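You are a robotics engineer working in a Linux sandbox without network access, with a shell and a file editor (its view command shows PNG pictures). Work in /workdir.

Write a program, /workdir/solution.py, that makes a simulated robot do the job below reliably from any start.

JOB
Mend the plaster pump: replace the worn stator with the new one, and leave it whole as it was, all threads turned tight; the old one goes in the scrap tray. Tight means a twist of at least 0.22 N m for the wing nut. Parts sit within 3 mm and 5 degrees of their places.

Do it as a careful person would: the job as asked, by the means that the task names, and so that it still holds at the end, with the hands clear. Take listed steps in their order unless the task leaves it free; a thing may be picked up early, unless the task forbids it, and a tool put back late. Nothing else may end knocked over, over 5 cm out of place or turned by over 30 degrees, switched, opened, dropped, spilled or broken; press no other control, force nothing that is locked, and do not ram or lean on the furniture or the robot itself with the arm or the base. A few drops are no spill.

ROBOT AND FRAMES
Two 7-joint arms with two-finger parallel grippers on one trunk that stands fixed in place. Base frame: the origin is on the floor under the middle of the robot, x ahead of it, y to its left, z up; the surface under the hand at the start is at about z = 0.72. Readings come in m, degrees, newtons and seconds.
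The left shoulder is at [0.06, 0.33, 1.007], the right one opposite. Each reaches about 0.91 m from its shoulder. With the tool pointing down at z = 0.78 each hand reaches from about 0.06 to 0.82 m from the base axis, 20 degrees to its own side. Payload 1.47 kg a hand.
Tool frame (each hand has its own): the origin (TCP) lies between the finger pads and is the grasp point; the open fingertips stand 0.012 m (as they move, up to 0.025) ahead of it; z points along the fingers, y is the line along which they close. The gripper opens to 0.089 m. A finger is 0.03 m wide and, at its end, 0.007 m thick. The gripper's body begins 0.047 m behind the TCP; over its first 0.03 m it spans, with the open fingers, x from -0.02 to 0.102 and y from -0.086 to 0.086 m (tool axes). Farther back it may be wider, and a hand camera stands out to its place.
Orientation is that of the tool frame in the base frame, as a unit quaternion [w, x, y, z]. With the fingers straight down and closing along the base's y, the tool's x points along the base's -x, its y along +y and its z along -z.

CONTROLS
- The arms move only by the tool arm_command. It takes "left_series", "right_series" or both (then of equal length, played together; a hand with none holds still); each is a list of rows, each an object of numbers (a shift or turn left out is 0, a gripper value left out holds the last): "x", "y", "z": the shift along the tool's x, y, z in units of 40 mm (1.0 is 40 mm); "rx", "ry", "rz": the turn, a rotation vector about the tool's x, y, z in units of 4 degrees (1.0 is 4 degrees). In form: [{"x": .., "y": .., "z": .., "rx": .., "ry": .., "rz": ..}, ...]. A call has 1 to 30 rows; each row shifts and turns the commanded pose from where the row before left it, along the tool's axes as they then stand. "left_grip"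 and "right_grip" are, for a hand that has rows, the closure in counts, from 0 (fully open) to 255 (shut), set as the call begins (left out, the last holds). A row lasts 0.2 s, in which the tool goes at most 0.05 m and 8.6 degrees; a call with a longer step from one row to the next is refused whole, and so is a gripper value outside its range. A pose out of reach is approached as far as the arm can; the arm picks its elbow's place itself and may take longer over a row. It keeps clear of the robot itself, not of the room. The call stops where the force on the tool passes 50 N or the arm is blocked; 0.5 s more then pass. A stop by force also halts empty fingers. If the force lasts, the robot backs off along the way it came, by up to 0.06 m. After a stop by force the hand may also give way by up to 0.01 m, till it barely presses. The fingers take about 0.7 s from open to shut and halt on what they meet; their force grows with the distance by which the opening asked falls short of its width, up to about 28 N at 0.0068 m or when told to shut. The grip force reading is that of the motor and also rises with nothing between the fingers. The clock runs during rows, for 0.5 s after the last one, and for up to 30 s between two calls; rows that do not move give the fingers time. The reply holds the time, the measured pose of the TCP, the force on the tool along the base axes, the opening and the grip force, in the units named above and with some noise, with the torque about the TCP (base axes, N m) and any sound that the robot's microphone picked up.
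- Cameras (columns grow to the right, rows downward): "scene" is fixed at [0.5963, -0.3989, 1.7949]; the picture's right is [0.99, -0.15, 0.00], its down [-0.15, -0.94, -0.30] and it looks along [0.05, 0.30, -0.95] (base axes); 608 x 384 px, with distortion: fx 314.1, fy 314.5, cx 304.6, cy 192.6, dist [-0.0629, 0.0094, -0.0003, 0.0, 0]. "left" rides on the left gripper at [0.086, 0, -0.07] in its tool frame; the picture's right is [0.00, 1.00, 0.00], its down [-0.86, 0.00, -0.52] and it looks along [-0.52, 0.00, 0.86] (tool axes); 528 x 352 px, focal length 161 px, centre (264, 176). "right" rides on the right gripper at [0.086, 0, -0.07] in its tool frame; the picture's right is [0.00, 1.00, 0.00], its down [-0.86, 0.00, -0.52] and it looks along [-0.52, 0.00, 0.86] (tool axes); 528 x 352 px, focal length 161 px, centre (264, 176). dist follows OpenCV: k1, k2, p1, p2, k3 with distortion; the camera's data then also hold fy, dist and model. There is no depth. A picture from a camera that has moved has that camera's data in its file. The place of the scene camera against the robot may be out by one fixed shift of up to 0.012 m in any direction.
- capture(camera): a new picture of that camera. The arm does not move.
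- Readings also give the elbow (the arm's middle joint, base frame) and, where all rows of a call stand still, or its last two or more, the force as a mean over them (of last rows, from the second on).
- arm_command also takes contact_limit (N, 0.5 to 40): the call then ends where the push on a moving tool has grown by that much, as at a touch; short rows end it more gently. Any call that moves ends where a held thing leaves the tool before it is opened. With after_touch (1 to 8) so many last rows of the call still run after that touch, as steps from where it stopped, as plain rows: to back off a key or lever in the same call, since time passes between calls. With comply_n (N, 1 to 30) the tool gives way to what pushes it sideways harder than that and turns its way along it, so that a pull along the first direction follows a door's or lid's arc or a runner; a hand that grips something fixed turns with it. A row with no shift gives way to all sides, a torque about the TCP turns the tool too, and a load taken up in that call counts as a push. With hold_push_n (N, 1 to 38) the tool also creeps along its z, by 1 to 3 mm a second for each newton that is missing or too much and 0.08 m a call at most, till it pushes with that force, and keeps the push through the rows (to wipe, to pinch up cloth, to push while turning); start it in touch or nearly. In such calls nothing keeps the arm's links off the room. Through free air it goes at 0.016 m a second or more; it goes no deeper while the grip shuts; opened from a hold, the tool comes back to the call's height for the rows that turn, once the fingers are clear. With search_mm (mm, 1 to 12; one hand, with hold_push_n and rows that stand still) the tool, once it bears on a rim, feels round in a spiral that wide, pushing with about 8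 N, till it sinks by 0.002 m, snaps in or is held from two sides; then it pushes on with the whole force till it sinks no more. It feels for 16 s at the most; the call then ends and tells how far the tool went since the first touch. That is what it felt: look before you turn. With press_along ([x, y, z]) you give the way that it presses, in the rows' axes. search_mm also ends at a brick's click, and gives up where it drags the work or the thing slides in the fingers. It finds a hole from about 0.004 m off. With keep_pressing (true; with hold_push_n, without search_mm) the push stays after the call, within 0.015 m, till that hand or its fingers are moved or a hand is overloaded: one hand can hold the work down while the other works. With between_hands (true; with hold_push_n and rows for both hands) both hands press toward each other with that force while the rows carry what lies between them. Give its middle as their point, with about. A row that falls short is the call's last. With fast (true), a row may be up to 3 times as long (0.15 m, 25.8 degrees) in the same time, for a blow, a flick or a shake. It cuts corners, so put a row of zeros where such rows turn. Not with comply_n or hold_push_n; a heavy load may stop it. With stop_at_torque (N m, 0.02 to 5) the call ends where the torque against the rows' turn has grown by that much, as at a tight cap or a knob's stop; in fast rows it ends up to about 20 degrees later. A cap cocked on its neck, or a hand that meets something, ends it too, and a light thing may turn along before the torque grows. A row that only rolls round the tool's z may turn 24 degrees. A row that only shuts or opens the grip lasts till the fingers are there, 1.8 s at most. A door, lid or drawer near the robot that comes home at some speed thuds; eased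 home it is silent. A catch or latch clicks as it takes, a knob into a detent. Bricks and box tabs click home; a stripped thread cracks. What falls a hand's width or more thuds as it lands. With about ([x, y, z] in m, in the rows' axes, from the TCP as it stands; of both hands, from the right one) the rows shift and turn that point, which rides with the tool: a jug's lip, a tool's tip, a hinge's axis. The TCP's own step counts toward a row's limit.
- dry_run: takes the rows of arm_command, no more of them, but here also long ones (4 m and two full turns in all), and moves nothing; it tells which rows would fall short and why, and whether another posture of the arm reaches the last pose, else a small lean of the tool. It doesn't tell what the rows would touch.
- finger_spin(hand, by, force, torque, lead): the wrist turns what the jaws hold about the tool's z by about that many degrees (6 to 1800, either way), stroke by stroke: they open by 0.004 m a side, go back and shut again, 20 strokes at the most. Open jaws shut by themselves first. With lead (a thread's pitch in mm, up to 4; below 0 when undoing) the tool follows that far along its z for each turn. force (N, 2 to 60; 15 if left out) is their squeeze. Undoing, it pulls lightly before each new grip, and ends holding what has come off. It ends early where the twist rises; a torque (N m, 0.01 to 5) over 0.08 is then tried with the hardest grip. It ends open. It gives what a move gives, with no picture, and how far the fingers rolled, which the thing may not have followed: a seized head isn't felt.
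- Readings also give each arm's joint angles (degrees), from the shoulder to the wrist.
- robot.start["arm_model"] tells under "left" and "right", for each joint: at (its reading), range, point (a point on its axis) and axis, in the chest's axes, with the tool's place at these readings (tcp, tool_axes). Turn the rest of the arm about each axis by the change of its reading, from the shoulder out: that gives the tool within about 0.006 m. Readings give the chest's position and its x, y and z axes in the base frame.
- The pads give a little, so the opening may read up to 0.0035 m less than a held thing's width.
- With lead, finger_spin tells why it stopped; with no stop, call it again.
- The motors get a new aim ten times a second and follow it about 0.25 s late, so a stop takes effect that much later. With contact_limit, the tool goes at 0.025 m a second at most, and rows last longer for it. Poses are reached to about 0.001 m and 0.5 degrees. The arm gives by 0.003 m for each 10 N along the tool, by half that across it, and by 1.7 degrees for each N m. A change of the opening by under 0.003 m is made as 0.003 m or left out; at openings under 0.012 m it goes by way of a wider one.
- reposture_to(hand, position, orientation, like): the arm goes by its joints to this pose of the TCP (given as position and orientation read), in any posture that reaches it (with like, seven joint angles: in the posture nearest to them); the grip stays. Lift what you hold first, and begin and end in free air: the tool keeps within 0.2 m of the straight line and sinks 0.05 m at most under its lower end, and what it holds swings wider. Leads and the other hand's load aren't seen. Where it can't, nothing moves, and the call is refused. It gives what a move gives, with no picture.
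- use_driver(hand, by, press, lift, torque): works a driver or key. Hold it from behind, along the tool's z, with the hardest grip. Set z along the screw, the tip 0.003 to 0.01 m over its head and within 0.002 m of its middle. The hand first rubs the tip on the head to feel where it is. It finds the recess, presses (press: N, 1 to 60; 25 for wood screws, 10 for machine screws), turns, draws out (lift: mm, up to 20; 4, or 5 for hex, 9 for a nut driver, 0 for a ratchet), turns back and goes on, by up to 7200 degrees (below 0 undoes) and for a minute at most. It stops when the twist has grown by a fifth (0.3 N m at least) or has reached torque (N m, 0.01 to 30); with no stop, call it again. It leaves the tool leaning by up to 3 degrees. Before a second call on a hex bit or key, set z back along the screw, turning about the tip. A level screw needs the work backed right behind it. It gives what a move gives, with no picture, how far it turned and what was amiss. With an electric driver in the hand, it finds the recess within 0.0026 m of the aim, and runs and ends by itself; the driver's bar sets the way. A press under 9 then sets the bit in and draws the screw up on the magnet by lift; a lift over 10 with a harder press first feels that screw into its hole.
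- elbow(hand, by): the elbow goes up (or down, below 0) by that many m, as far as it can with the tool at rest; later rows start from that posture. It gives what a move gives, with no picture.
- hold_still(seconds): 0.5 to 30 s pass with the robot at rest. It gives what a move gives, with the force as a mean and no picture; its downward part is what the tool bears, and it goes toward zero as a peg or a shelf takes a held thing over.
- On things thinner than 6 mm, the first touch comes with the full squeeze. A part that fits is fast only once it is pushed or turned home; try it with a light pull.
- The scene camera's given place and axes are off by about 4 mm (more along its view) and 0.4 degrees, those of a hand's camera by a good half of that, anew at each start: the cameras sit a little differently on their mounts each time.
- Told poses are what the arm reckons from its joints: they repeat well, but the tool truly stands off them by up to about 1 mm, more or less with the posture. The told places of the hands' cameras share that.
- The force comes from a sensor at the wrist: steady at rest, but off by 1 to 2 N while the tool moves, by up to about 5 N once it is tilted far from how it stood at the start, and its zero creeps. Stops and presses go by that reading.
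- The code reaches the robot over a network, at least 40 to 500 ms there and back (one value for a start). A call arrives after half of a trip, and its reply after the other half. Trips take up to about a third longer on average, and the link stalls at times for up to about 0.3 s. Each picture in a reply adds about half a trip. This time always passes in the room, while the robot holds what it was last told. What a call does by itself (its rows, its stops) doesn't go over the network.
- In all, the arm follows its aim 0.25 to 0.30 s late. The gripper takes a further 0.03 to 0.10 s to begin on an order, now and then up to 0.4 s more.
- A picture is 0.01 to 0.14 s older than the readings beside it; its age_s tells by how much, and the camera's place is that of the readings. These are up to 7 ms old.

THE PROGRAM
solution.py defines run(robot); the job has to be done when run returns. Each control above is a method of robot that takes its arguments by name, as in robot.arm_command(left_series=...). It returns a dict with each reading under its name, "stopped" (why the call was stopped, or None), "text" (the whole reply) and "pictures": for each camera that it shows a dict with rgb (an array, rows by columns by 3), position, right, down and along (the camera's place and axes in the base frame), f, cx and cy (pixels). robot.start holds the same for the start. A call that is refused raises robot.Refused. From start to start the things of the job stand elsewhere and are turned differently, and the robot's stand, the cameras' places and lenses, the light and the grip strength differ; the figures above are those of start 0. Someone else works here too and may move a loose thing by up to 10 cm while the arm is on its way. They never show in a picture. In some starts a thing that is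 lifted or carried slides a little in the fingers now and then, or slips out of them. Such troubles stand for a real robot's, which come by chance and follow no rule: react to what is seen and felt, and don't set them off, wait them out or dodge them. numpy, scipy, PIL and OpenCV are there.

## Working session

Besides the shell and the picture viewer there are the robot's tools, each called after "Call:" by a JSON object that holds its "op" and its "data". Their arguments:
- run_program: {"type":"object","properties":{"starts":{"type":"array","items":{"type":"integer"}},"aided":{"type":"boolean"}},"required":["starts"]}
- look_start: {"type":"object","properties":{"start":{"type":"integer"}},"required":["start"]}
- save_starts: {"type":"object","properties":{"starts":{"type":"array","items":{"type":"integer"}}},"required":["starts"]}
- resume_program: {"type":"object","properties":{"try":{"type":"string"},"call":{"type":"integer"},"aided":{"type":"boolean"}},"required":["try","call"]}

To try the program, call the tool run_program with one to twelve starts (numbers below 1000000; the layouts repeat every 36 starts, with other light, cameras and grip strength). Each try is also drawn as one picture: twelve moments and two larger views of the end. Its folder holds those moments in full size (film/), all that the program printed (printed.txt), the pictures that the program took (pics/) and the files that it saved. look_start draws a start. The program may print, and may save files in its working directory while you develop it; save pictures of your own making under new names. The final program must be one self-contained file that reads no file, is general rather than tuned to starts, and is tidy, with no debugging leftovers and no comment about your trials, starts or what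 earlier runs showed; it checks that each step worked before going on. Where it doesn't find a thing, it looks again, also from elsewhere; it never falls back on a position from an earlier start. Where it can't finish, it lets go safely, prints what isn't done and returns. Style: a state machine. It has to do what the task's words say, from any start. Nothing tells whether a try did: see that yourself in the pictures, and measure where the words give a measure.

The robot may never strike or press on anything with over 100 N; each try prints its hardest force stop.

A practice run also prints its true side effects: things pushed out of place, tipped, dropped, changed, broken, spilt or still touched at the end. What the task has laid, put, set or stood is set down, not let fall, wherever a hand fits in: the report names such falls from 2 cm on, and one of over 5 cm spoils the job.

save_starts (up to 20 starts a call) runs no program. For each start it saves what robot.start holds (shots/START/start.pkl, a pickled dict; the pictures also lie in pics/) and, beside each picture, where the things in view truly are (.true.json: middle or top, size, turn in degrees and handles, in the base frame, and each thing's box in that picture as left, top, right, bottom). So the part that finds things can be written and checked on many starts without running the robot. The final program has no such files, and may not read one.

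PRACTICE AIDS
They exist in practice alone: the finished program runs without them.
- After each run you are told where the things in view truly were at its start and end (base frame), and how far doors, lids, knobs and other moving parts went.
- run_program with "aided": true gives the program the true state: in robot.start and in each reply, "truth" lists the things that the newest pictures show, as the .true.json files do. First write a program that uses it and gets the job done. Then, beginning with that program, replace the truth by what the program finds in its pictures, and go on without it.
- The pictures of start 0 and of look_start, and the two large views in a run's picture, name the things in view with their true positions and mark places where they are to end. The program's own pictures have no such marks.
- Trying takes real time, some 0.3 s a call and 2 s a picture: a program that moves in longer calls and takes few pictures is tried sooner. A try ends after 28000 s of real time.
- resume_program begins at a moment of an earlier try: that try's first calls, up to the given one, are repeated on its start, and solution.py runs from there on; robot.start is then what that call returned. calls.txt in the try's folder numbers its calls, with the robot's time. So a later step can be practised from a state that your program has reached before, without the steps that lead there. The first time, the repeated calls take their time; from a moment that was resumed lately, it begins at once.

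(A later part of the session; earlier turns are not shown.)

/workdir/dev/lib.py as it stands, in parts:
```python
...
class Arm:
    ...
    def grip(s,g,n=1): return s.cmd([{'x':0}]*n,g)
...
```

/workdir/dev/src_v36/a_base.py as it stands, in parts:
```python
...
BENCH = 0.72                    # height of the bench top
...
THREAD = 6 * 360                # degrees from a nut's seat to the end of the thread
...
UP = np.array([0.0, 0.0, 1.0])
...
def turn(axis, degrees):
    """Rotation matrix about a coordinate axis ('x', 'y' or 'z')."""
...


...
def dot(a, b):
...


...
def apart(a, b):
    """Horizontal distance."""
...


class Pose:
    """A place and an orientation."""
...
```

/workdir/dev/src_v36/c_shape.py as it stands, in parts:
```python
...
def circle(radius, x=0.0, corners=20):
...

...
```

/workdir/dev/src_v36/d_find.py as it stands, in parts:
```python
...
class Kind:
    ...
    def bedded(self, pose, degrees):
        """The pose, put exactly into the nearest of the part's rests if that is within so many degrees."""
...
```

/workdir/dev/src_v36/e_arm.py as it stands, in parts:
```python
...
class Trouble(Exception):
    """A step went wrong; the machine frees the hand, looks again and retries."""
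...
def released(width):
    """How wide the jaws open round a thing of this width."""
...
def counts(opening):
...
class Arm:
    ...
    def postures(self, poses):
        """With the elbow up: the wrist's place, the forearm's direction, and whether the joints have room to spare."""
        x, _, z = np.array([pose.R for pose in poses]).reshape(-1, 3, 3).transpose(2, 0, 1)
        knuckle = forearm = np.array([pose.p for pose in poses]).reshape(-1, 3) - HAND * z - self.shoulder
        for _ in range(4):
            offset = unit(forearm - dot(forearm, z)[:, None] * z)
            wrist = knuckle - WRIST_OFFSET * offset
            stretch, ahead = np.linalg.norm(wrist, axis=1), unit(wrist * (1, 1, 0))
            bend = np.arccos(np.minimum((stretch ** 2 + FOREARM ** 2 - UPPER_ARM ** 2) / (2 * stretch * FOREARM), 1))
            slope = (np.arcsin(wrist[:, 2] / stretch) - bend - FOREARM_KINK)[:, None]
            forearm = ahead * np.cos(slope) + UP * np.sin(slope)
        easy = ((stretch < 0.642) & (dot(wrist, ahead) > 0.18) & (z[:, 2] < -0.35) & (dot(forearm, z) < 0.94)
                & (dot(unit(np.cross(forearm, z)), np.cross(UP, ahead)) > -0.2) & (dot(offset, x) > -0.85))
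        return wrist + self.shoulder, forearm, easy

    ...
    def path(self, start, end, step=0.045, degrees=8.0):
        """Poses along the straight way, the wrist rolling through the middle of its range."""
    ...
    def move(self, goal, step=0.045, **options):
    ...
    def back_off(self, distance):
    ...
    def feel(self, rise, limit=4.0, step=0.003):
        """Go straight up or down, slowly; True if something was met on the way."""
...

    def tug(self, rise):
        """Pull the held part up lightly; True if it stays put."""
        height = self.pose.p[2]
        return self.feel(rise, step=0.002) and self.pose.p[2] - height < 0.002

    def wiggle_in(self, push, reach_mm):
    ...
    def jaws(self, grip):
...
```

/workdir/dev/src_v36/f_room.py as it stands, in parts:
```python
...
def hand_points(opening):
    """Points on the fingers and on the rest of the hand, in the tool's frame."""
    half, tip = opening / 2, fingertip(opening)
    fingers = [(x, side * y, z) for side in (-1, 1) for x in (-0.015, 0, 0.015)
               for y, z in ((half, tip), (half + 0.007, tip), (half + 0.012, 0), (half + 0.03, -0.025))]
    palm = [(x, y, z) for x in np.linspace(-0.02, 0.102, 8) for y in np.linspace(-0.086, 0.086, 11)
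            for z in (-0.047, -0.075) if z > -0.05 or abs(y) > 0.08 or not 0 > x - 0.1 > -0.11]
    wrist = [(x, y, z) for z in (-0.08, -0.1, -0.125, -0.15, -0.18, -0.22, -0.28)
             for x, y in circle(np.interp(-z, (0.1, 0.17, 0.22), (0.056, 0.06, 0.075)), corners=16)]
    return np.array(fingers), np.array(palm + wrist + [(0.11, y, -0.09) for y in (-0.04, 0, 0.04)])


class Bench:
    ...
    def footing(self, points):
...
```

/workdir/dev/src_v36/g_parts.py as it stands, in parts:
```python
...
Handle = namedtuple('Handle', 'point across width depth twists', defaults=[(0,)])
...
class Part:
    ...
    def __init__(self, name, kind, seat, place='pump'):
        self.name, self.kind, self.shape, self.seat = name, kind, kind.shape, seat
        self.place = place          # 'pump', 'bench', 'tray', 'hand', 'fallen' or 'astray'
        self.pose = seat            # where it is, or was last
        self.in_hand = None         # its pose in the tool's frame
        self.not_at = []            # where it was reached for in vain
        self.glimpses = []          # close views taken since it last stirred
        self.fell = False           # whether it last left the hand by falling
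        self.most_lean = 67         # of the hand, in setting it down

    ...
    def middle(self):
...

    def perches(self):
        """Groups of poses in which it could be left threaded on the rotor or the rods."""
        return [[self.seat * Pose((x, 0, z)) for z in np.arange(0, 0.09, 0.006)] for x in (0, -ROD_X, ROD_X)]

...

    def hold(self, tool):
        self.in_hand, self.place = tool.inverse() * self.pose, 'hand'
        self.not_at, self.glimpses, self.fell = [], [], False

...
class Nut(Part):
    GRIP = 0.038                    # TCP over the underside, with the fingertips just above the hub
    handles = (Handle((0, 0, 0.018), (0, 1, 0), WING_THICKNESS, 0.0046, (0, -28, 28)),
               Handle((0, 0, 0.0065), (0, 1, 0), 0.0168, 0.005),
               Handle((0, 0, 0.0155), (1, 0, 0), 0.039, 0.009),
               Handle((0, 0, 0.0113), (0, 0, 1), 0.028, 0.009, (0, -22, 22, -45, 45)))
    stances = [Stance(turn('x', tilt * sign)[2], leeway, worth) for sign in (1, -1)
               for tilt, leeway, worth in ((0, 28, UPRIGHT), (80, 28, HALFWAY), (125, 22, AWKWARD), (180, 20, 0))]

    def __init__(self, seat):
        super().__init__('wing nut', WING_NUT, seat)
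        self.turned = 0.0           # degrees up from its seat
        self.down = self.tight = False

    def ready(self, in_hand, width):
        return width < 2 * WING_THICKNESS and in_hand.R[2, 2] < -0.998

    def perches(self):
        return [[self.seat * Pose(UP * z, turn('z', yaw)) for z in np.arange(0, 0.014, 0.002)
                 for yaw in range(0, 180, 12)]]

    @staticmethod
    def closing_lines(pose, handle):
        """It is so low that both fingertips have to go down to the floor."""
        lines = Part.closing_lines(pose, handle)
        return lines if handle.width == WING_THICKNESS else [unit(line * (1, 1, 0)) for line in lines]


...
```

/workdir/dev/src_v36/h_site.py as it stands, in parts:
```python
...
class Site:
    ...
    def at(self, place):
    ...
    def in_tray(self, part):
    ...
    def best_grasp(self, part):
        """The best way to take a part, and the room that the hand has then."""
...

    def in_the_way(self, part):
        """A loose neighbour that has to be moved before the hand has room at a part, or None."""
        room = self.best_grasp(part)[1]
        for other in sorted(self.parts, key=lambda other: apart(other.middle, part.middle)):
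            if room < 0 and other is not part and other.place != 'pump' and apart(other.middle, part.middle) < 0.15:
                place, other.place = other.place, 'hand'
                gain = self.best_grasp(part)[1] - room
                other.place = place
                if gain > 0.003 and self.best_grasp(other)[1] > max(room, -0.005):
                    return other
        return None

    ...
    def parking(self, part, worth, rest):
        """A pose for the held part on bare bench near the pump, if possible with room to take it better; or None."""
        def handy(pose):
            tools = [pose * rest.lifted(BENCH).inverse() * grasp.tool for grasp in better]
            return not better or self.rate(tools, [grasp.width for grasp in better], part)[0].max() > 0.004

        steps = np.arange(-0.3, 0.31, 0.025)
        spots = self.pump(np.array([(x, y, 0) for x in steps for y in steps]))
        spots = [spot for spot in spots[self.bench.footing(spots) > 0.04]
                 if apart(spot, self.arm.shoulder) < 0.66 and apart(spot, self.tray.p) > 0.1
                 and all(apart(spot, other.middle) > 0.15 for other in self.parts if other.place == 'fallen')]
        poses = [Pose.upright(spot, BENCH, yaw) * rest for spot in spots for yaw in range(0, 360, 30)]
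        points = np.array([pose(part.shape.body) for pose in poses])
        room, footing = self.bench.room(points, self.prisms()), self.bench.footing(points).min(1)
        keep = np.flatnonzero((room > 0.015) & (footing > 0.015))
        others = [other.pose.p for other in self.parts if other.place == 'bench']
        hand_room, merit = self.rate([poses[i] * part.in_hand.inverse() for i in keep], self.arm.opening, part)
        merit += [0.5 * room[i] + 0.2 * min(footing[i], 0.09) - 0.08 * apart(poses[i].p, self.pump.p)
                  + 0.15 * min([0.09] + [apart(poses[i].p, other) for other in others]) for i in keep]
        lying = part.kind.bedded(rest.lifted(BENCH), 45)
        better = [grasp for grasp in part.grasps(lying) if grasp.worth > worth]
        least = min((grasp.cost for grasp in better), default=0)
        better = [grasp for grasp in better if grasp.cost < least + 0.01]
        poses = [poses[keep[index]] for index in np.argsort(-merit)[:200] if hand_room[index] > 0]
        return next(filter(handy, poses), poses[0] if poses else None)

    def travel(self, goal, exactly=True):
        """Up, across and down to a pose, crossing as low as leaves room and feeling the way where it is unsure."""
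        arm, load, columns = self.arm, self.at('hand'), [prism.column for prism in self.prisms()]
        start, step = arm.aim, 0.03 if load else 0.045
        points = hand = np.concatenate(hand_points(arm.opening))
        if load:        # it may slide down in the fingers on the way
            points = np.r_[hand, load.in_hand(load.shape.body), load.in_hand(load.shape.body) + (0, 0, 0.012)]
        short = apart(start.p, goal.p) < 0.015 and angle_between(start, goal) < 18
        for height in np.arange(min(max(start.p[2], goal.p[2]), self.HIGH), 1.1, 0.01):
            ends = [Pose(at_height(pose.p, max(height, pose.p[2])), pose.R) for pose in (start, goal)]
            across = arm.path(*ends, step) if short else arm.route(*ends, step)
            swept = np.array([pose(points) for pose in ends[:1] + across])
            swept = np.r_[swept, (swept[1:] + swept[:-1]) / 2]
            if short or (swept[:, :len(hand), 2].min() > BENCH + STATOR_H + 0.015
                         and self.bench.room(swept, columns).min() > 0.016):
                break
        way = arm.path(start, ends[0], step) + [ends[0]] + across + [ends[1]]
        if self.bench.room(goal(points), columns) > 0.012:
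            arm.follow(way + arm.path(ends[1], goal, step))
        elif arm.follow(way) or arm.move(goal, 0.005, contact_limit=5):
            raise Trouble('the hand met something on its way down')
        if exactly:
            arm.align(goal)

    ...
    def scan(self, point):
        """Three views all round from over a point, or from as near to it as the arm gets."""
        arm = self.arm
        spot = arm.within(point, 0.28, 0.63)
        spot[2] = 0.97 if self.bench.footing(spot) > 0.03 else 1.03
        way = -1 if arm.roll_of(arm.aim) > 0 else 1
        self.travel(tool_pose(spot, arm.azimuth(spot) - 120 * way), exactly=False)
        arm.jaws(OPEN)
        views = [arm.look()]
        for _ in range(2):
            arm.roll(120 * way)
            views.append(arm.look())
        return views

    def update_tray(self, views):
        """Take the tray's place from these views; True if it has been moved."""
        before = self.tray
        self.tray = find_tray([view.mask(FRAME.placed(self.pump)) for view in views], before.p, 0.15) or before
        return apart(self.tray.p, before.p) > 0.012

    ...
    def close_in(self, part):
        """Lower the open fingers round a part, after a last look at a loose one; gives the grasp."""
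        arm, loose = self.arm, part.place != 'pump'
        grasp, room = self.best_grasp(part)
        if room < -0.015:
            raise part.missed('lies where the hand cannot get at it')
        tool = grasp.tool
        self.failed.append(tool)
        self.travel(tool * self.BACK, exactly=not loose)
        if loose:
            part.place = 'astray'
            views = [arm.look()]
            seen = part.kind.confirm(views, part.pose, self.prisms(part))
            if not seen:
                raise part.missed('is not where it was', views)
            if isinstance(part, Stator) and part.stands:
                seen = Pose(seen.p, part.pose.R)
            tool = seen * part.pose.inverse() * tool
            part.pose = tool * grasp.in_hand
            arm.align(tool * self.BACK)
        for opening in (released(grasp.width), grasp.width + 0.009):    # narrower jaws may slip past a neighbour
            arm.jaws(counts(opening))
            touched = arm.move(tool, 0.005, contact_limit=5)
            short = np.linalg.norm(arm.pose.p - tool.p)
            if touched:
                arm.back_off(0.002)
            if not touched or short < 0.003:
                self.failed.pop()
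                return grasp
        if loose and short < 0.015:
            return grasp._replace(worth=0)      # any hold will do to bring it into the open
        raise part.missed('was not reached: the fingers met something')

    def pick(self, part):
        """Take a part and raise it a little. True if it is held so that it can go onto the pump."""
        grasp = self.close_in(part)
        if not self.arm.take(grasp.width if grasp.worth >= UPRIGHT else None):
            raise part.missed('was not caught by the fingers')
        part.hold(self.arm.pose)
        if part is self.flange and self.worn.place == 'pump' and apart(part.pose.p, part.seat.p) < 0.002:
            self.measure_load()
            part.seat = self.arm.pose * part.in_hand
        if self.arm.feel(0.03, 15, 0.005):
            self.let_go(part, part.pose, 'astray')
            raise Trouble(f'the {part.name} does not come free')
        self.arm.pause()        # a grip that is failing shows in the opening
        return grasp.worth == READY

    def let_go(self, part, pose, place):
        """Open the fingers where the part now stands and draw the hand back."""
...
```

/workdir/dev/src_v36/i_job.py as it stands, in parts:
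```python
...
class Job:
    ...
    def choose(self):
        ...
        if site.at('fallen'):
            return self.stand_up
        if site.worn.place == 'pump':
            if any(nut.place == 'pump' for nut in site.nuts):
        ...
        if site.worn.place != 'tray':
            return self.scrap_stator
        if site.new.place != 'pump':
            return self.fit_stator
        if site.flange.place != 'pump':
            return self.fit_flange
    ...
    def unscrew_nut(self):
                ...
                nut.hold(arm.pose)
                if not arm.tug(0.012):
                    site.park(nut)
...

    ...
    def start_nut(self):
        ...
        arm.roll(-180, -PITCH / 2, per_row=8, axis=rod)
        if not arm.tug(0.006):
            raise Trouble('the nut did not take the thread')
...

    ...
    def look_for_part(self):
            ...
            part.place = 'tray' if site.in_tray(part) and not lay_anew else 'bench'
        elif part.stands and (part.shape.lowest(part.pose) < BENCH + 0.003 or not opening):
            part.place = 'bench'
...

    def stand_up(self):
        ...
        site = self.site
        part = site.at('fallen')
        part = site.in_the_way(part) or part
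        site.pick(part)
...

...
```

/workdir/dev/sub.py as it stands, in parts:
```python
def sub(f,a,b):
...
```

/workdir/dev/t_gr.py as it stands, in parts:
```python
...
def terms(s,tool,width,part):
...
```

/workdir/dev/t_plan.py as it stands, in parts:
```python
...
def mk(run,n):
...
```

```bash
cd /workdir && python3 - <<'E'
import sys; sys.path.insert(0,'dev')
from sub import sub
sub('f_room.py',"""               for y, z in ((half, tip), (half + 0.007, tip), (half + 0.012, 0), (half + 0.03, -0.025))]
    palm = [(x, y, z) for x in np.linspace(-0.02, 0.102, 8) for y in np.linspace(-0.086, 0.086, 11)
            for z in (-0.047, -0.075) if z > -0.05 or abs(y) > 0.08 or not 0 > x - 0.1 > -0.11]
    wrist = [(x, y, z) for z in (-0.08, -0.1, -0.125, -0.15, -0.18, -0.22, -0.28)
             for x, y in circle(np.interp(-z, (0.1, 0.17, 0.22), (0.056, 0.06, 0.075)), corners=16)]
    return np.array(fingers), np.array(palm + wrist + [(0.11, y, -0.09) for y in (-0.04, 0, 0.04)])
""","""               for y, z in ((half, tip), (half + 0.007, tip), (half + 0.012, 0), (0.035 + 0.6 * half, -0.028))]
    links = [(x * (0.02 - 0.012 * abs(y)), y * (0.057 + 0.7 * half), z)
             for x in (-1, 1) for y in np.linspace(-1, 1, 11) for z in (-0.044, -0.075)]
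    camera = [(x, y, z) for x in np.linspace(0.035, 0.108, 5) for y in (-0.025, 0, 0.025) for z in (-0.06, -0.1)]
    wrist = [(x, y, z) for z in (-0.08, -0.1, -0.125, -0.15, -0.18, -0.22, -0.28)
             for x, y in circle(np.interp(-z, (0.1, 0.17, 0.22), (0.056, 0.06, 0.075)), corners=16)]
    return np.array(fingers), np.array(links + camera + wrist)
""")
sub('e_arm.py',"(dot(offset, x) > -0.85))","(dot(offset, x) > -0.96))")
sub('e_arm.py','''    def tug(self, rise):
        """Pull the held part up lightly; True if it stays put."""
        height = self.pose.p[2]
        return self.feel(rise, step=0.002) and self.pose.p[2] - height < 0.002
''','''    def tug(self):
        """Pull the held part up lightly; True if it stays put."""
        height = self.pose.p[2]
        self.feel(0.012, step=0.002)
        return self.pose.p[2] - height < 0.002
''')
sub('i_job.py',"if not arm.tug(0.012):","if not arm.tug():")
sub('i_job.py',"if not arm.tug(0.006):","if not arm.tug():")
sub('g_parts.py',"Handle((0, 0, 0.0065), (0, 1, 0), 0.0168, 0.005),","Handle((0, 0, 0.0065), (0, 1, 0), 0.0168, 0.005, (0, -25, 25)),")
sub('g_parts.py','''    def hold(self, tool):
        self.in_hand, self.place''','''    def stuck(self):
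        """The trouble to raise when it withstands a pull."""
        return Trouble(f'the {self.name} does not come free')

    def hold(self, tool):
        self.in_hand, self.place''')
sub('g_parts.py','''    def perches(self):
        return [[self.seat * Pose(UP * z, turn('z', yaw))''','''    def stuck(self):
        self.turned = min(self.turned, THREAD - 180)        # the thread has it
        return super().stuck()

    def perches(self):
        return [[self.seat * Pose(UP * z, turn('z', yaw))''')
sub('g_parts.py',"# 'pump', 'bench', 'tray', 'hand', 'fallen' or 'astray'","# 'pump', 'bench', 'tray', 'hand', 'fallen', 'hemmed in' or 'astray'")
sub('h_site.py',"""            raise Trouble(f'the {part.name} does not come free')
""","""            raise part.stuck()
""")
sub('h_site.py',"""        self.failed.append(tool)
        self.travel(tool * self.BACK, exactly=not loose)
""","""        self.failed.append(tool)
        arm.jaws(counts(released(grasp.width)))
        self.travel(tool * self.BACK, exactly=not loose)
""")
sub('h_site.py',"""        for opening in (released(grasp.width), grasp.width + 0.009):    # narrower jaws may slip past a neighbour
            arm.jaws(counts(opening))
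            touched = arm.move(tool, 0.005, contact_limit=5)
            short = np.linalg.norm(arm.pose.p - tool.p)
            if touched:
                arm.back_off(0.002)
            if not touched or short < 0.003:
                self.failed.pop()
                return grasp
""","""        for _ in range(2):
            touched = arm.move(tool, 0.005, contact_limit=5)
            short = np.linalg.norm(arm.pose.p - tool.p)
            if touched:
                arm.back_off(0.002)
            if not touched or short < 0.003:
                self.failed.pop()
                return grasp
            arm.jaws(counts(grasp.width + 0.009))       # narrower jaws may slip past a neighbour
""")
sub('h_site.py',"""        self.failed.pop()
        self.let_go(part, part.kind.bedded(pose, 45), place if""","""        if place != 'astray':       # a place where it was only laid on its way up is not the first choice again
            self.failed.pop()
        self.let_go(part, part.kind.bedded(pose, 45), place if""")
sub('h_site.py',"""    def in_the_way(self, part):""",'''    def hemmed_in(self, part):
        """Whether it is a nut that lies so close by the pump that the hand has little room at it."""
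        low = part.middle[2] < BENCH + 0.045 and apart(part.middle, self.pump.p) < 0.15
        return isinstance(part, Nut) and low and not self.in_tray(part) and self.best_grasp(part)[1] < 0.006

    def in_the_way(self, part):''')
sub('h_site.py',"""        spots = [spot for spot in spots[self.bench.footing(spots) > 0.04]
                 if apart(spot, self.arm.shoulder) < 0.66 and apart(spot, self.tray.p) > 0.1
                 and all(apart(spot, other.middle) > 0.15 for other in self.parts if other.place == 'fallen')]
""","""        fallen = [other.middle for other in self.parts if other.place in ('fallen', 'hemmed in')]
        spots = [spot for spot in spots[self.bench.footing(spots) > 0.04]
                 if apart(spot, self.arm.shoulder) < 0.66 and apart(spot, self.tray.p) > 0.1
                 and all(apart(spot, other) > 0.15 for other in fallen)]
""")
sub('i_job.py',"""            return self.scrap_stator
        if site.new.place""","""            return self.scrap_stator
        if site.at('hemmed in'):
            return self.stand_up
        if site.new.place""")
sub('i_job.py',"""        elif part.stands and (part.shape""","""        elif opening and site.hemmed_in(part):      # it waits till the pump is bare
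            part.place = 'hemmed in'
        elif part.stands and (part.shape""")
sub('i_job.py',"""        part = site.at('fallen')
        part = site""","""        part = site.at('fallen') or site.at('hemmed in')
        part = site""")
E
awk 'length>120{print FILENAME": "FNR}' src/*; cd dev; export OMP_NUM_THREADS=1; for a in 029_start148:60 029_start144:105 029_start154:175 029_start149:275 029_start153:224; do python3 t_gr.py $a | head -6; done
```

```text
029_start148:60 wing nut [-0.011 -0.097  0.012] yaw 45 tilt 180 [([0.581, -0.202, 0.731], -136.0, 180), ([0.699, -0.182, 0.867], -45.0, 0)]
56 34
  w0.017 worth 1 cost 0.022 h-135 lean 0 room 10 merit 0.028 fing [33. 46. 46. 46.] body [10, 26] floor 80 tray 37 fore 102
  w0.017 worth 1 cost 0.030 h-110 lean 15 room 22 merit 0.028 fing [22. 43. 46. 46.] body [35, 40] floor 65 tray 55 fore 121
  w0.017 worth 1 cost 0.031 h-110 lean 30 room 23 merit 0.024 fing [23. 44. 46. 46.] body [40, 40] floor 31 tray 56 fore 127
  w0.017 worth 1 cost 0.035 h-110 lean 0 room 10 merit 0.017 fing [23. 39. 39. 39.] body [10, 27] floor 80 tray 55 fore 102
029_start144:105 wing nut [0.032 0.113 0.008] yaw 120 tilt 90 [([0.569, -0.229, 0.731], -120.0, 0), ([0.76, -0.084, 0.728], -61.0, 90)]
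84 12
  w0.028 worth 2 cost 0.012 h-38 lean 30 room -1 merit 0.032 fing [24. 37. 32. 30.] body [1, -1] floor 58 tray 144 fore 1
  w0.028 worth 2 cost 0.012 h142 lean 30 room -1 merit 0.030 fing [24. 37. 32. 30.] body [1, -1] floor 28 tray 144 fore 1
  w0.028 worth 2 cost 0.015 h-38 lean 55 room -6 merit -0.021 fing [24. 37. 35. 27.] body [-3, -6] floor 27 tray 139 fore -4
  w0.028 worth 2 cost 0.014 h-38 lean 45 room -7 merit -0.027 fing [24. 36. 31. 27.] body [-1, -7] floor 46 tray 141 fore -5
029_start154:175 wing nut [-0.033 -0.093  0.012] yaw -58 tilt 0 [([0.569, -0.254, 0.731], -58.0, 0), ([0.484, -0.281, 0.731], 30.0, 0)]
62 48
  w0.004 worth 4 cost 0.014 h-86 lean 0 room 6 merit 0.170 fing [18. 27. 26. 35.] body [6, 6] floor 82 tray 54 fore 106
  w0.039 worth 3 cost 0.000 h-148 lean 0 room 7 merit 0.138 fing [21. 42. 42. 42.] body [7, 28] floor 74 tray 31 fore 102
  w0.017 worth 3 cost 0.014 h-83 lean 30 room 15 merit 0.127 fing [15. 33. 46. 46.] body [16, 35] floor 28 tray 48 fore 101
  w0.017 worth 3 cost 0.013 h-83 lean 15 room 6 merit 0.122 fing [ 8. 29. 34. 34.] body [6, 15] floor 59 tray 47 fore 97
029_start149:275 wing nut [-0.04  -0.08   0.012] yaw 71 tilt 0 [([0.617, -0.1, 0.868], 172.0, 0), ([0.572, -0.169, 0.731], 99.0, 0)]
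62 45
  w0.017 worth 3 cost 0.000 h-109 lean 15 room 8 merit 0.136 fing [ 8. 29. 39. 36.] body [11, 33] floor 59 tray 157 fore 104
  w0.017 worth 3 cost 0.002 h-109 lean 30 room 11 merit 0.134 fing [11. 32. 46. 46.] body [34, 40] floor 28 tray 159 fore 111
  w0.017 worth 3 cost 0.004 h71 lean 45 room 11 merit 0.130 fing [11. 35. 46. 46.] body [15, 36] floor 46 tray 162 fore 125
  w0.017 worth 3 cost 0.014 h-84 lean 30 room 5 merit 0.117 fing [ 7. 27. 40. 39.] body [5, 24] floor 28 tray 150 fore 96
029_start153:224 wing nut [-0.001 -0.174  0.008] yaw -134 tilt 90 [([0.561, -0.165, 0.731], -43.0, 0), ([0.533, -0.263, 0.728], -133.0, 90)]
84 56
  w0.039 worth 3 cost 0.005 h-44 lean 45 room 29 merit 0.139 fing [35. 46. 46. 46.] body [29, 40] floor 45 tray 144 fore 128
  w0.039 worth 3 cost 0.003 h-44 lean 55 room 21 merit 0.138 fing [35. 46. 46. 46.] body [21, 40] floor 27 tray 140 fore 121
  w0.039 worth 3 cost 0.018 h136 lean 0 room 40 merit 0.133 fing [41. 46. 46. 46.] body [40, 40] floor 69 tray 162 fore 154
  w0.028 worth 2 cost 0.004 h46 lean 0 room 25 merit 0.105 fing [46. 46. 46. 46.] body [25, 30] floor 70 tray 147 fore 152
```

```bash
cd /workdir && python3 - <<'E'
import sys; sys.path.insert(0,'dev')
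from sub import sub
sub('h_site.py',"""        arm.jaws(counts(released(grasp.width)))
        self.travel(tool * self.BACK, exactly=not loose)
""","""        self.travel(tool * self.BACK, exactly=not loose, grip=counts(released(grasp.width)))
""")
sub('h_site.py',"""        for _ in range(2):
            touched = arm.move(tool, 0.005, contact_limit=5)
""","""        for opening in (released(grasp.width), grasp.width + 0.009):    # narrower jaws may slip past a neighbour
            arm.jaws(counts(opening))
            touched = arm.move(tool, 0.005, contact_limit=5)
""")
sub('h_site.py',"""            arm.jaws(counts(grasp.width + 0.009))       # narrower jaws may slip past a neighbour
""","")
sub('h_site.py',"""    def travel(self, goal, exactly=True):
        \"\"\"Up, across and down to a pose, crossing as low as leaves room and feeling the way where it is unsure.\"\"\"
""","""    def travel(self, goal, exactly=True, grip=None):
        \"\"\"Up, across as low as leaves room, and down to a pose; where that is tight, by feel and with this grip.\"\"\"
""")
sub('h_site.py',"arm.move(goal, 0.005, contact_limit=5):","arm.move(goal, 0.005, grip=grip, contact_limit=5):")
E
awk 'length>120{print FILENAME": "FNR}' src/*; cd dev; export OMP_NUM_THREADS=1; python3 t_plan.py 029_start148 029_start152 029_start150 2>&1 | cut -c1-170 | grep -v "^y100\|^y220"; python3 - <<'E'
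import sys; sys.argv=['x']
from t_gr import *
s=mk('029_start144',105); part=s.at('astray'); print(s.hemmed_in(part))
s.flange.place='astray'; s.worn.place='astray'
g,room=s.best_grasp(part); print(g.worth,room,g.tool.lean,terms(s,g.tool,g.width,part))
E
```

```text
nominal wing nut tilt 0: w 0.004 worth 4.00 lean 0 roll -27 room 16 tcp [ 0  0 38] -> 3.00 at [ 0.05 -0.12] tilt 0 lean 0 side 0 roll -7 0.9s
nominal wing nut tilt 0: w 0.004 worth 4.00 lean 0 roll -18 room 16 tcp [ 0  0 38] -> 3.00 at [-0.05 -0.12] tilt 0 lean 0 side 0 roll -46 0.7s
nominal flange tilt 0: w 0.062 worth 4.00 lean 0 roll -63 room 24 tcp [ 0  0 23] -> 3.00 at [ 0.13 -0.18] tilt 0 lean 0 side 0 roll 2 0.5s
nominal worn stator tilt 0: w 0.050 worth 4.00 lean 0 roll -33 room 22 tcp [ 0  0 85] -> 3.00 at [-0.12 -0.18] tilt 0 lean 0 side 0 roll 8 0.7s
nominal new stator tilt 0: w 0.050 worth 4.00 lean 30 roll 20 room 12 tcp [ 0  0 85] -> 3.00 at [-0.02 -0.2 ] tilt 0 lean 30 side 0 roll 51 0.6s
y0 wing nut tilt 90: w 0.039 worth 3.00 lean 0 roll -96 room 3 tcp [ 0 16 16] -> 3.00 at [ 0.3  -0.27] tilt 25 lean 65 side 0 roll -72 0.4s
y0 wing nut tilt 0: w 0.004 worth 4.00 lean 0 roll 19 room 22 tcp [ 0  0 38] 0.0s
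y0 wing nut tilt 180: w 0.017 worth 1.00 lean 15 roll -7 room 21 tcp [  5   0 -12] -> 1.00 at [-0.11 -0.2 ] tilt 138 lean 40 side 40 roll 1 0.5s
y0 wing nut tilt 120: w 0.039 worth 2.00 lean 15 roll 106 room 18 tcp [ 0 21  9] -> 2.00 at [-0.14 -0.18] tilt 100 lean 35 side 0 roll -115 0.7s
y0 wing nut tilt 90: w 0.039 worth 3.00 lean 0 roll 66 room 39 tcp [ 4 16 16] -> 3.00 at [ 0.3  -0.27] tilt 25 lean 65 side 0 roll -87 0.4s
y0 wing nut tilt 0: w 0.004 worth 4.00 lean 0 roll 19 room 22 tcp [ 0  0 38] 0.0s
y0 flange tilt 111: w 0.032 worth 3.00 lean 30 roll -86 room 32 tcp [ 0 14 37] -> 3.00 at [ 0.14 -0.15] tilt 31 lean 50 side 0 roll -58 0.4s
y0 flange tilt 0: w 0.062 worth 4.00 lean 0 roll 32 room 37 tcp [ 0  0 23] 0.1s
y0 flange tilt 180: w 0.062 worth 2.00 lean 0 roll 2 room 39 tcp [ 0  0 -5] -> 2.00 at [ 0.14 -0.18] tilt 140 lean 40 side 40 roll -146 0.4s
y0 flange tilt 111: w 0.032 worth 3.00 lean 33 roll 115 room 18 tcp [-4 13 37] -> 3.00 at [ 0.14 -0.17] tilt 32 lean 50 side -0 roll -72 0.4s
y0 flange tilt 0: w 0.062 worth 4.00 lean 0 roll 4 room 40 tcp [ 0  0 23] 0.1s
y0 new stator tilt 90: w 0.050 worth 3.00 lean 33 roll -8 room 17 tcp [-9  1 77] -> 3.00 at [-0.12 -0.18] tilt 0 lean 60 side 0 roll 114 0.6s
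y0 new stator tilt 0: w 0.050 worth 4.00 lean 0 roll -7 room 40 tcp [ 0  0 85] 0.2s
y0 worn stator tilt 90: w 0.050 worth 3.00 lean 0 roll -22 room 21 tcp [ 0  0 50] -> 3.00 at [-0.13 -0.19] tilt 90 lean 0 side -0 roll 123 0.5s
nominal wing nut tilt 0: w 0.004 worth 4.00 lean 0 roll 30 room 16 tcp [ 0  0 38] -> 3.00 at [ 0.   -0.12] tilt 0 lean 0 side 0 roll 5 1.1s
nominal wing nut tilt 0: w 0.004 worth 4.00 lean 0 roll 32 room 16 tcp [ 0  0 38] -> 3.00 at [0.03 0.13] tilt 0 lean 0 side 0 roll 9 0.9s
nominal flange tilt 0: w 0.062 worth 4.00 lean 0 roll -9 room 24 tcp [ 0  0 23] -> 3.00 at [ 0.1  -0.17] tilt 0 lean 0 side 0 roll 39 0.5s
nominal worn stator tilt 0: w 0.050 worth 4.00 lean 0 roll 6 room 22 tcp [ 0  0 85] -> 3.00 at [-0.17  0.05] tilt 0 lean 0 side -0 roll -7 1.0s
nominal new stator tilt 0: w 0.050 worth 4.00 lean 0 roll 3 room 27 tcp [ 0  0 85] -> 3.00 at [-0.05 -0.2 ] tilt 0 lean 0 side -0 roll -1 1.0s
y0 wing nut tilt 90: w 0.028 worth 2.00 lean 0 roll 5 room 12 tcp [ 0 17 11] -> 2.00 at [-0.17  0.09] tilt 90 lean 0 side -0 roll -26 0.8s
y0 wing nut tilt 90: w 0.039 worth 3.00 lean 45 roll 66 room 10 tcp [-5 19 20] -> 3.00 at [-0.02 -0.12] tilt 20 lean 25 side 0 roll 19 0.8s
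y0 wing nut tilt 0: w 0.004 worth 4.00 lean 0 roll 95 room 5 tcp [ 0  0 38] 0.0s
y0 wing nut tilt 180: w 0.017 worth 1.00 lean 15 roll 5 room 16 tcp [  5   0 -12] -> 1.00 at [-0.16  0.03] tilt 138 lean 40 side 40 roll 31 0.7s
y0 wing nut tilt 120: w 0.039 worth 2.00 lean 0 roll 135 room 23 tcp [ 0 16  6] -> 2.00 at [ 0.01 -0.12] tilt 105 lean 15 side 0 roll 35 0.7s
y0 wing nut tilt 120: w 0.039 worth 2.00 lean 15 roll 35 room 22 tcp [ 0 21  9] -> 2.00 at [-0.21  0.03] tilt 100 lean 35 side 0 roll 101 0.8s
y0 wing nut tilt 90: w 0.039 worth 3.00 lean 45 roll 101 room 7 tcp [-5 19 20] -> 3.00 at [-0.02 -0.12] tilt 20 lean 25 side 0 roll 19 0.7s
y0 wing nut tilt 0: w 0.004 worth 4.00 lean 0 roll 95 room 5 tcp [ 0  0 38] 0.0s
y0 flange tilt 111: w 0.032 worth 3.00 lean 15 roll -80 room 29 tcp [ 0 12 43] -> 3.00 at [-0.22  0.09] tilt 31 lean 65 side 0 roll 87 0.4s
y0 flange tilt 0: w 0.062 worth 4.00 lean 15 roll -3 room 7 tcp [ 5  0 25] 0.1s
y0 flange tilt 180: w 0.062 worth 2.00 lean 0 roll 9 room 40 tcp [ 0  0 -5] -> 2.00 at [-0.16  0.04] tilt 140 lean 40 side 40 roll 10 0.5s
y0 flange tilt 111: w 0.032 worth 3.00 lean 33 roll -80 room 5 tcp [-4 13 37] -> 3.00 at [ 0.12 -0.19] tilt 32 lean 50 side -0 roll -35 0.5s
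y0 flange tilt 0: w 0.062 worth 4.00 lean 0 roll 40 room 40 tcp [ 0  0 23] 0.1s
y0 new stator tilt 90: w 0.050 worth 3.00 lean 33 roll 15 room 35 tcp [-9 -1 23] -> 3.00 at [-0.17  0.03] tilt 0 lean 60 side -0 roll 116 0.8s
y0 new stator tilt 0: w 0.050 worth 4.00 lean 0 roll 12 room 37 tcp [ 0  0 85] 0.2s
y0 worn stator tilt 90: w 0.050 worth 3.00 lean 15 roll -22 room 30 tcp [-4  0 50] -> 3.00 at [-0.15  0.03] tilt 90 lean 5 side -5 roll 136 0.6s
nominal wing nut tilt 0: w 0.004 worth 4.00 lean 0 roll -17 room 16 tcp [ 0  0 38] -> 3.00 at [ 0.   -0.12] tilt 0 lean 0 side 0 roll -29 0.8s
nominal wing nut tilt 0: w 0.004 worth 4.00 lean 0 roll -9 room 16 tcp [ 0  0 38] -> 3.00 at [ 0.1  -0.12] tilt 0 lean 0 side 0 roll 7 0.7s
nominal flange tilt 0: w 0.062 worth 4.00 lean 0 roll -52 room 24 tcp [ 0  0 23] -> 3.00 at [-0.05 -0.2 ] tilt 0 lean 0 side 0 roll 123 0.5s
nominal worn stator tilt 0: w 0.050 worth 4.00 lean 0 roll -22 room 22 tcp [ 0  0 85] -> 3.00 at [ 0.18 -0.17] tilt 0 lean 0 side 0 roll 15 0.7s
nominal new stator tilt 0: w 0.050 worth 4.00 lean 15 roll 4 room 30 tcp [ 0  0 85] -> 3.00 at [ 0.1  -0.22] tilt 0 lean 15 side -0 roll 0 0.7s
y0 wing nut tilt 90: w 0.039 worth 3.00 lean 0 roll -89 room 4 tcp [ 0 16 16] -> 3.00 at [ 0.05 -0.12] tilt 25 lean 65 side 0 roll -57 0.4s
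y0 wing nut tilt 0: w 0.004 worth 4.00 lean 0 roll -146 room 20 tcp [ 0  0 38] 0.0s
y0 wing nut tilt 180: w 0.039 worth 1.00 lean 15 roll -89 room 15 tcp [ 0  5 -5] -> 1.00 at [-0.19 -0.23] tilt 145 lean 50 side 0 roll 110 0.4s
y0 wing nut tilt 120: w 0.039 worth 2.00 lean 15 roll -71 room 33 tcp [ 0 16  0] -> 2.00 at [ 0.01 -0.13] tilt 95 lean 10 side -0 roll -59 0.5s
y0 wing nut tilt 90: w 0.039 worth 3.00 lean 0 roll 120 room 15 tcp [-4 16 16] -> 3.00 at [-0.13 -0.27] tilt 25 lean 65 side -0 roll -103 0.4s
y0 wing nut tilt 0: w 0.004 worth 4.00 lean 0 roll 2 room 22 tcp [ 0  0 38] 0.0s
y0 flange tilt 111: w 0.032 worth 3.00 lean 15 roll -85 room 30 tcp [ 0 12 43] -> 3.00 at [-0.1  -0.24] tilt 31 lean 65 side 0 roll -117 0.4s
y0 flange tilt 0: w 0.062 worth 4.00 lean 0 roll -27 room 13 tcp [ 0  0 23] 0.1s
y0 flange tilt 180: w 0.062 worth 2.00 lean 0 roll 3 room 40 tcp [ 0  0 -5] -> 2.00 at [-0.09 -0.17] tilt 140 lean 40 side 40 roll 26 0.4s
y0 flange tilt 111: w 0.032 worth 3.00 lean 15 roll -59 room 8 tcp [ 0 12 43] -> 3.00 at [-0.1  -0.24] tilt 31 lean 65 side 0 roll -117 0.4s
y0 flange tilt 0: w 0.062 worth 4.00 lean 0 roll -27 room 13 tcp [ 0  0 23] 0.1s
y0 new stator tilt 90: w 0.050 worth 2.00 lean 0 roll 15 room 34 tcp [ 0  0 50] -> 2.00 at [ 0.1  -0.21] tilt 90 lean 0 side -0 roll -15 0.5s
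y0 new stator tilt 90: w 0.050 worth 3.00 lean 33 roll -15 room 22 tcp [-9  1 23] -> 3.00 at [-0.2  -0.17] tilt 0 lean 60 side 0 roll -30 0.6s
y0 new stator tilt 0: w 0.050 worth 4.00 lean 0 roll -0 room 37 tcp [ 0  0 85] 0.2s
y0 worn stator tilt 90: w 0.050 worth 3.00 lean 0 roll 15 room 12 tcp [ 0  0 50] -> 3.00 at [-0.15 -0.19] tilt 90 lean 0 side -0 roll 105 0.4s
True
2 0.002161041754752402 30.000000000000004 fing [24. 41. 46. 46.] body [19, 19] floor 58 tray 144 fore 2
```

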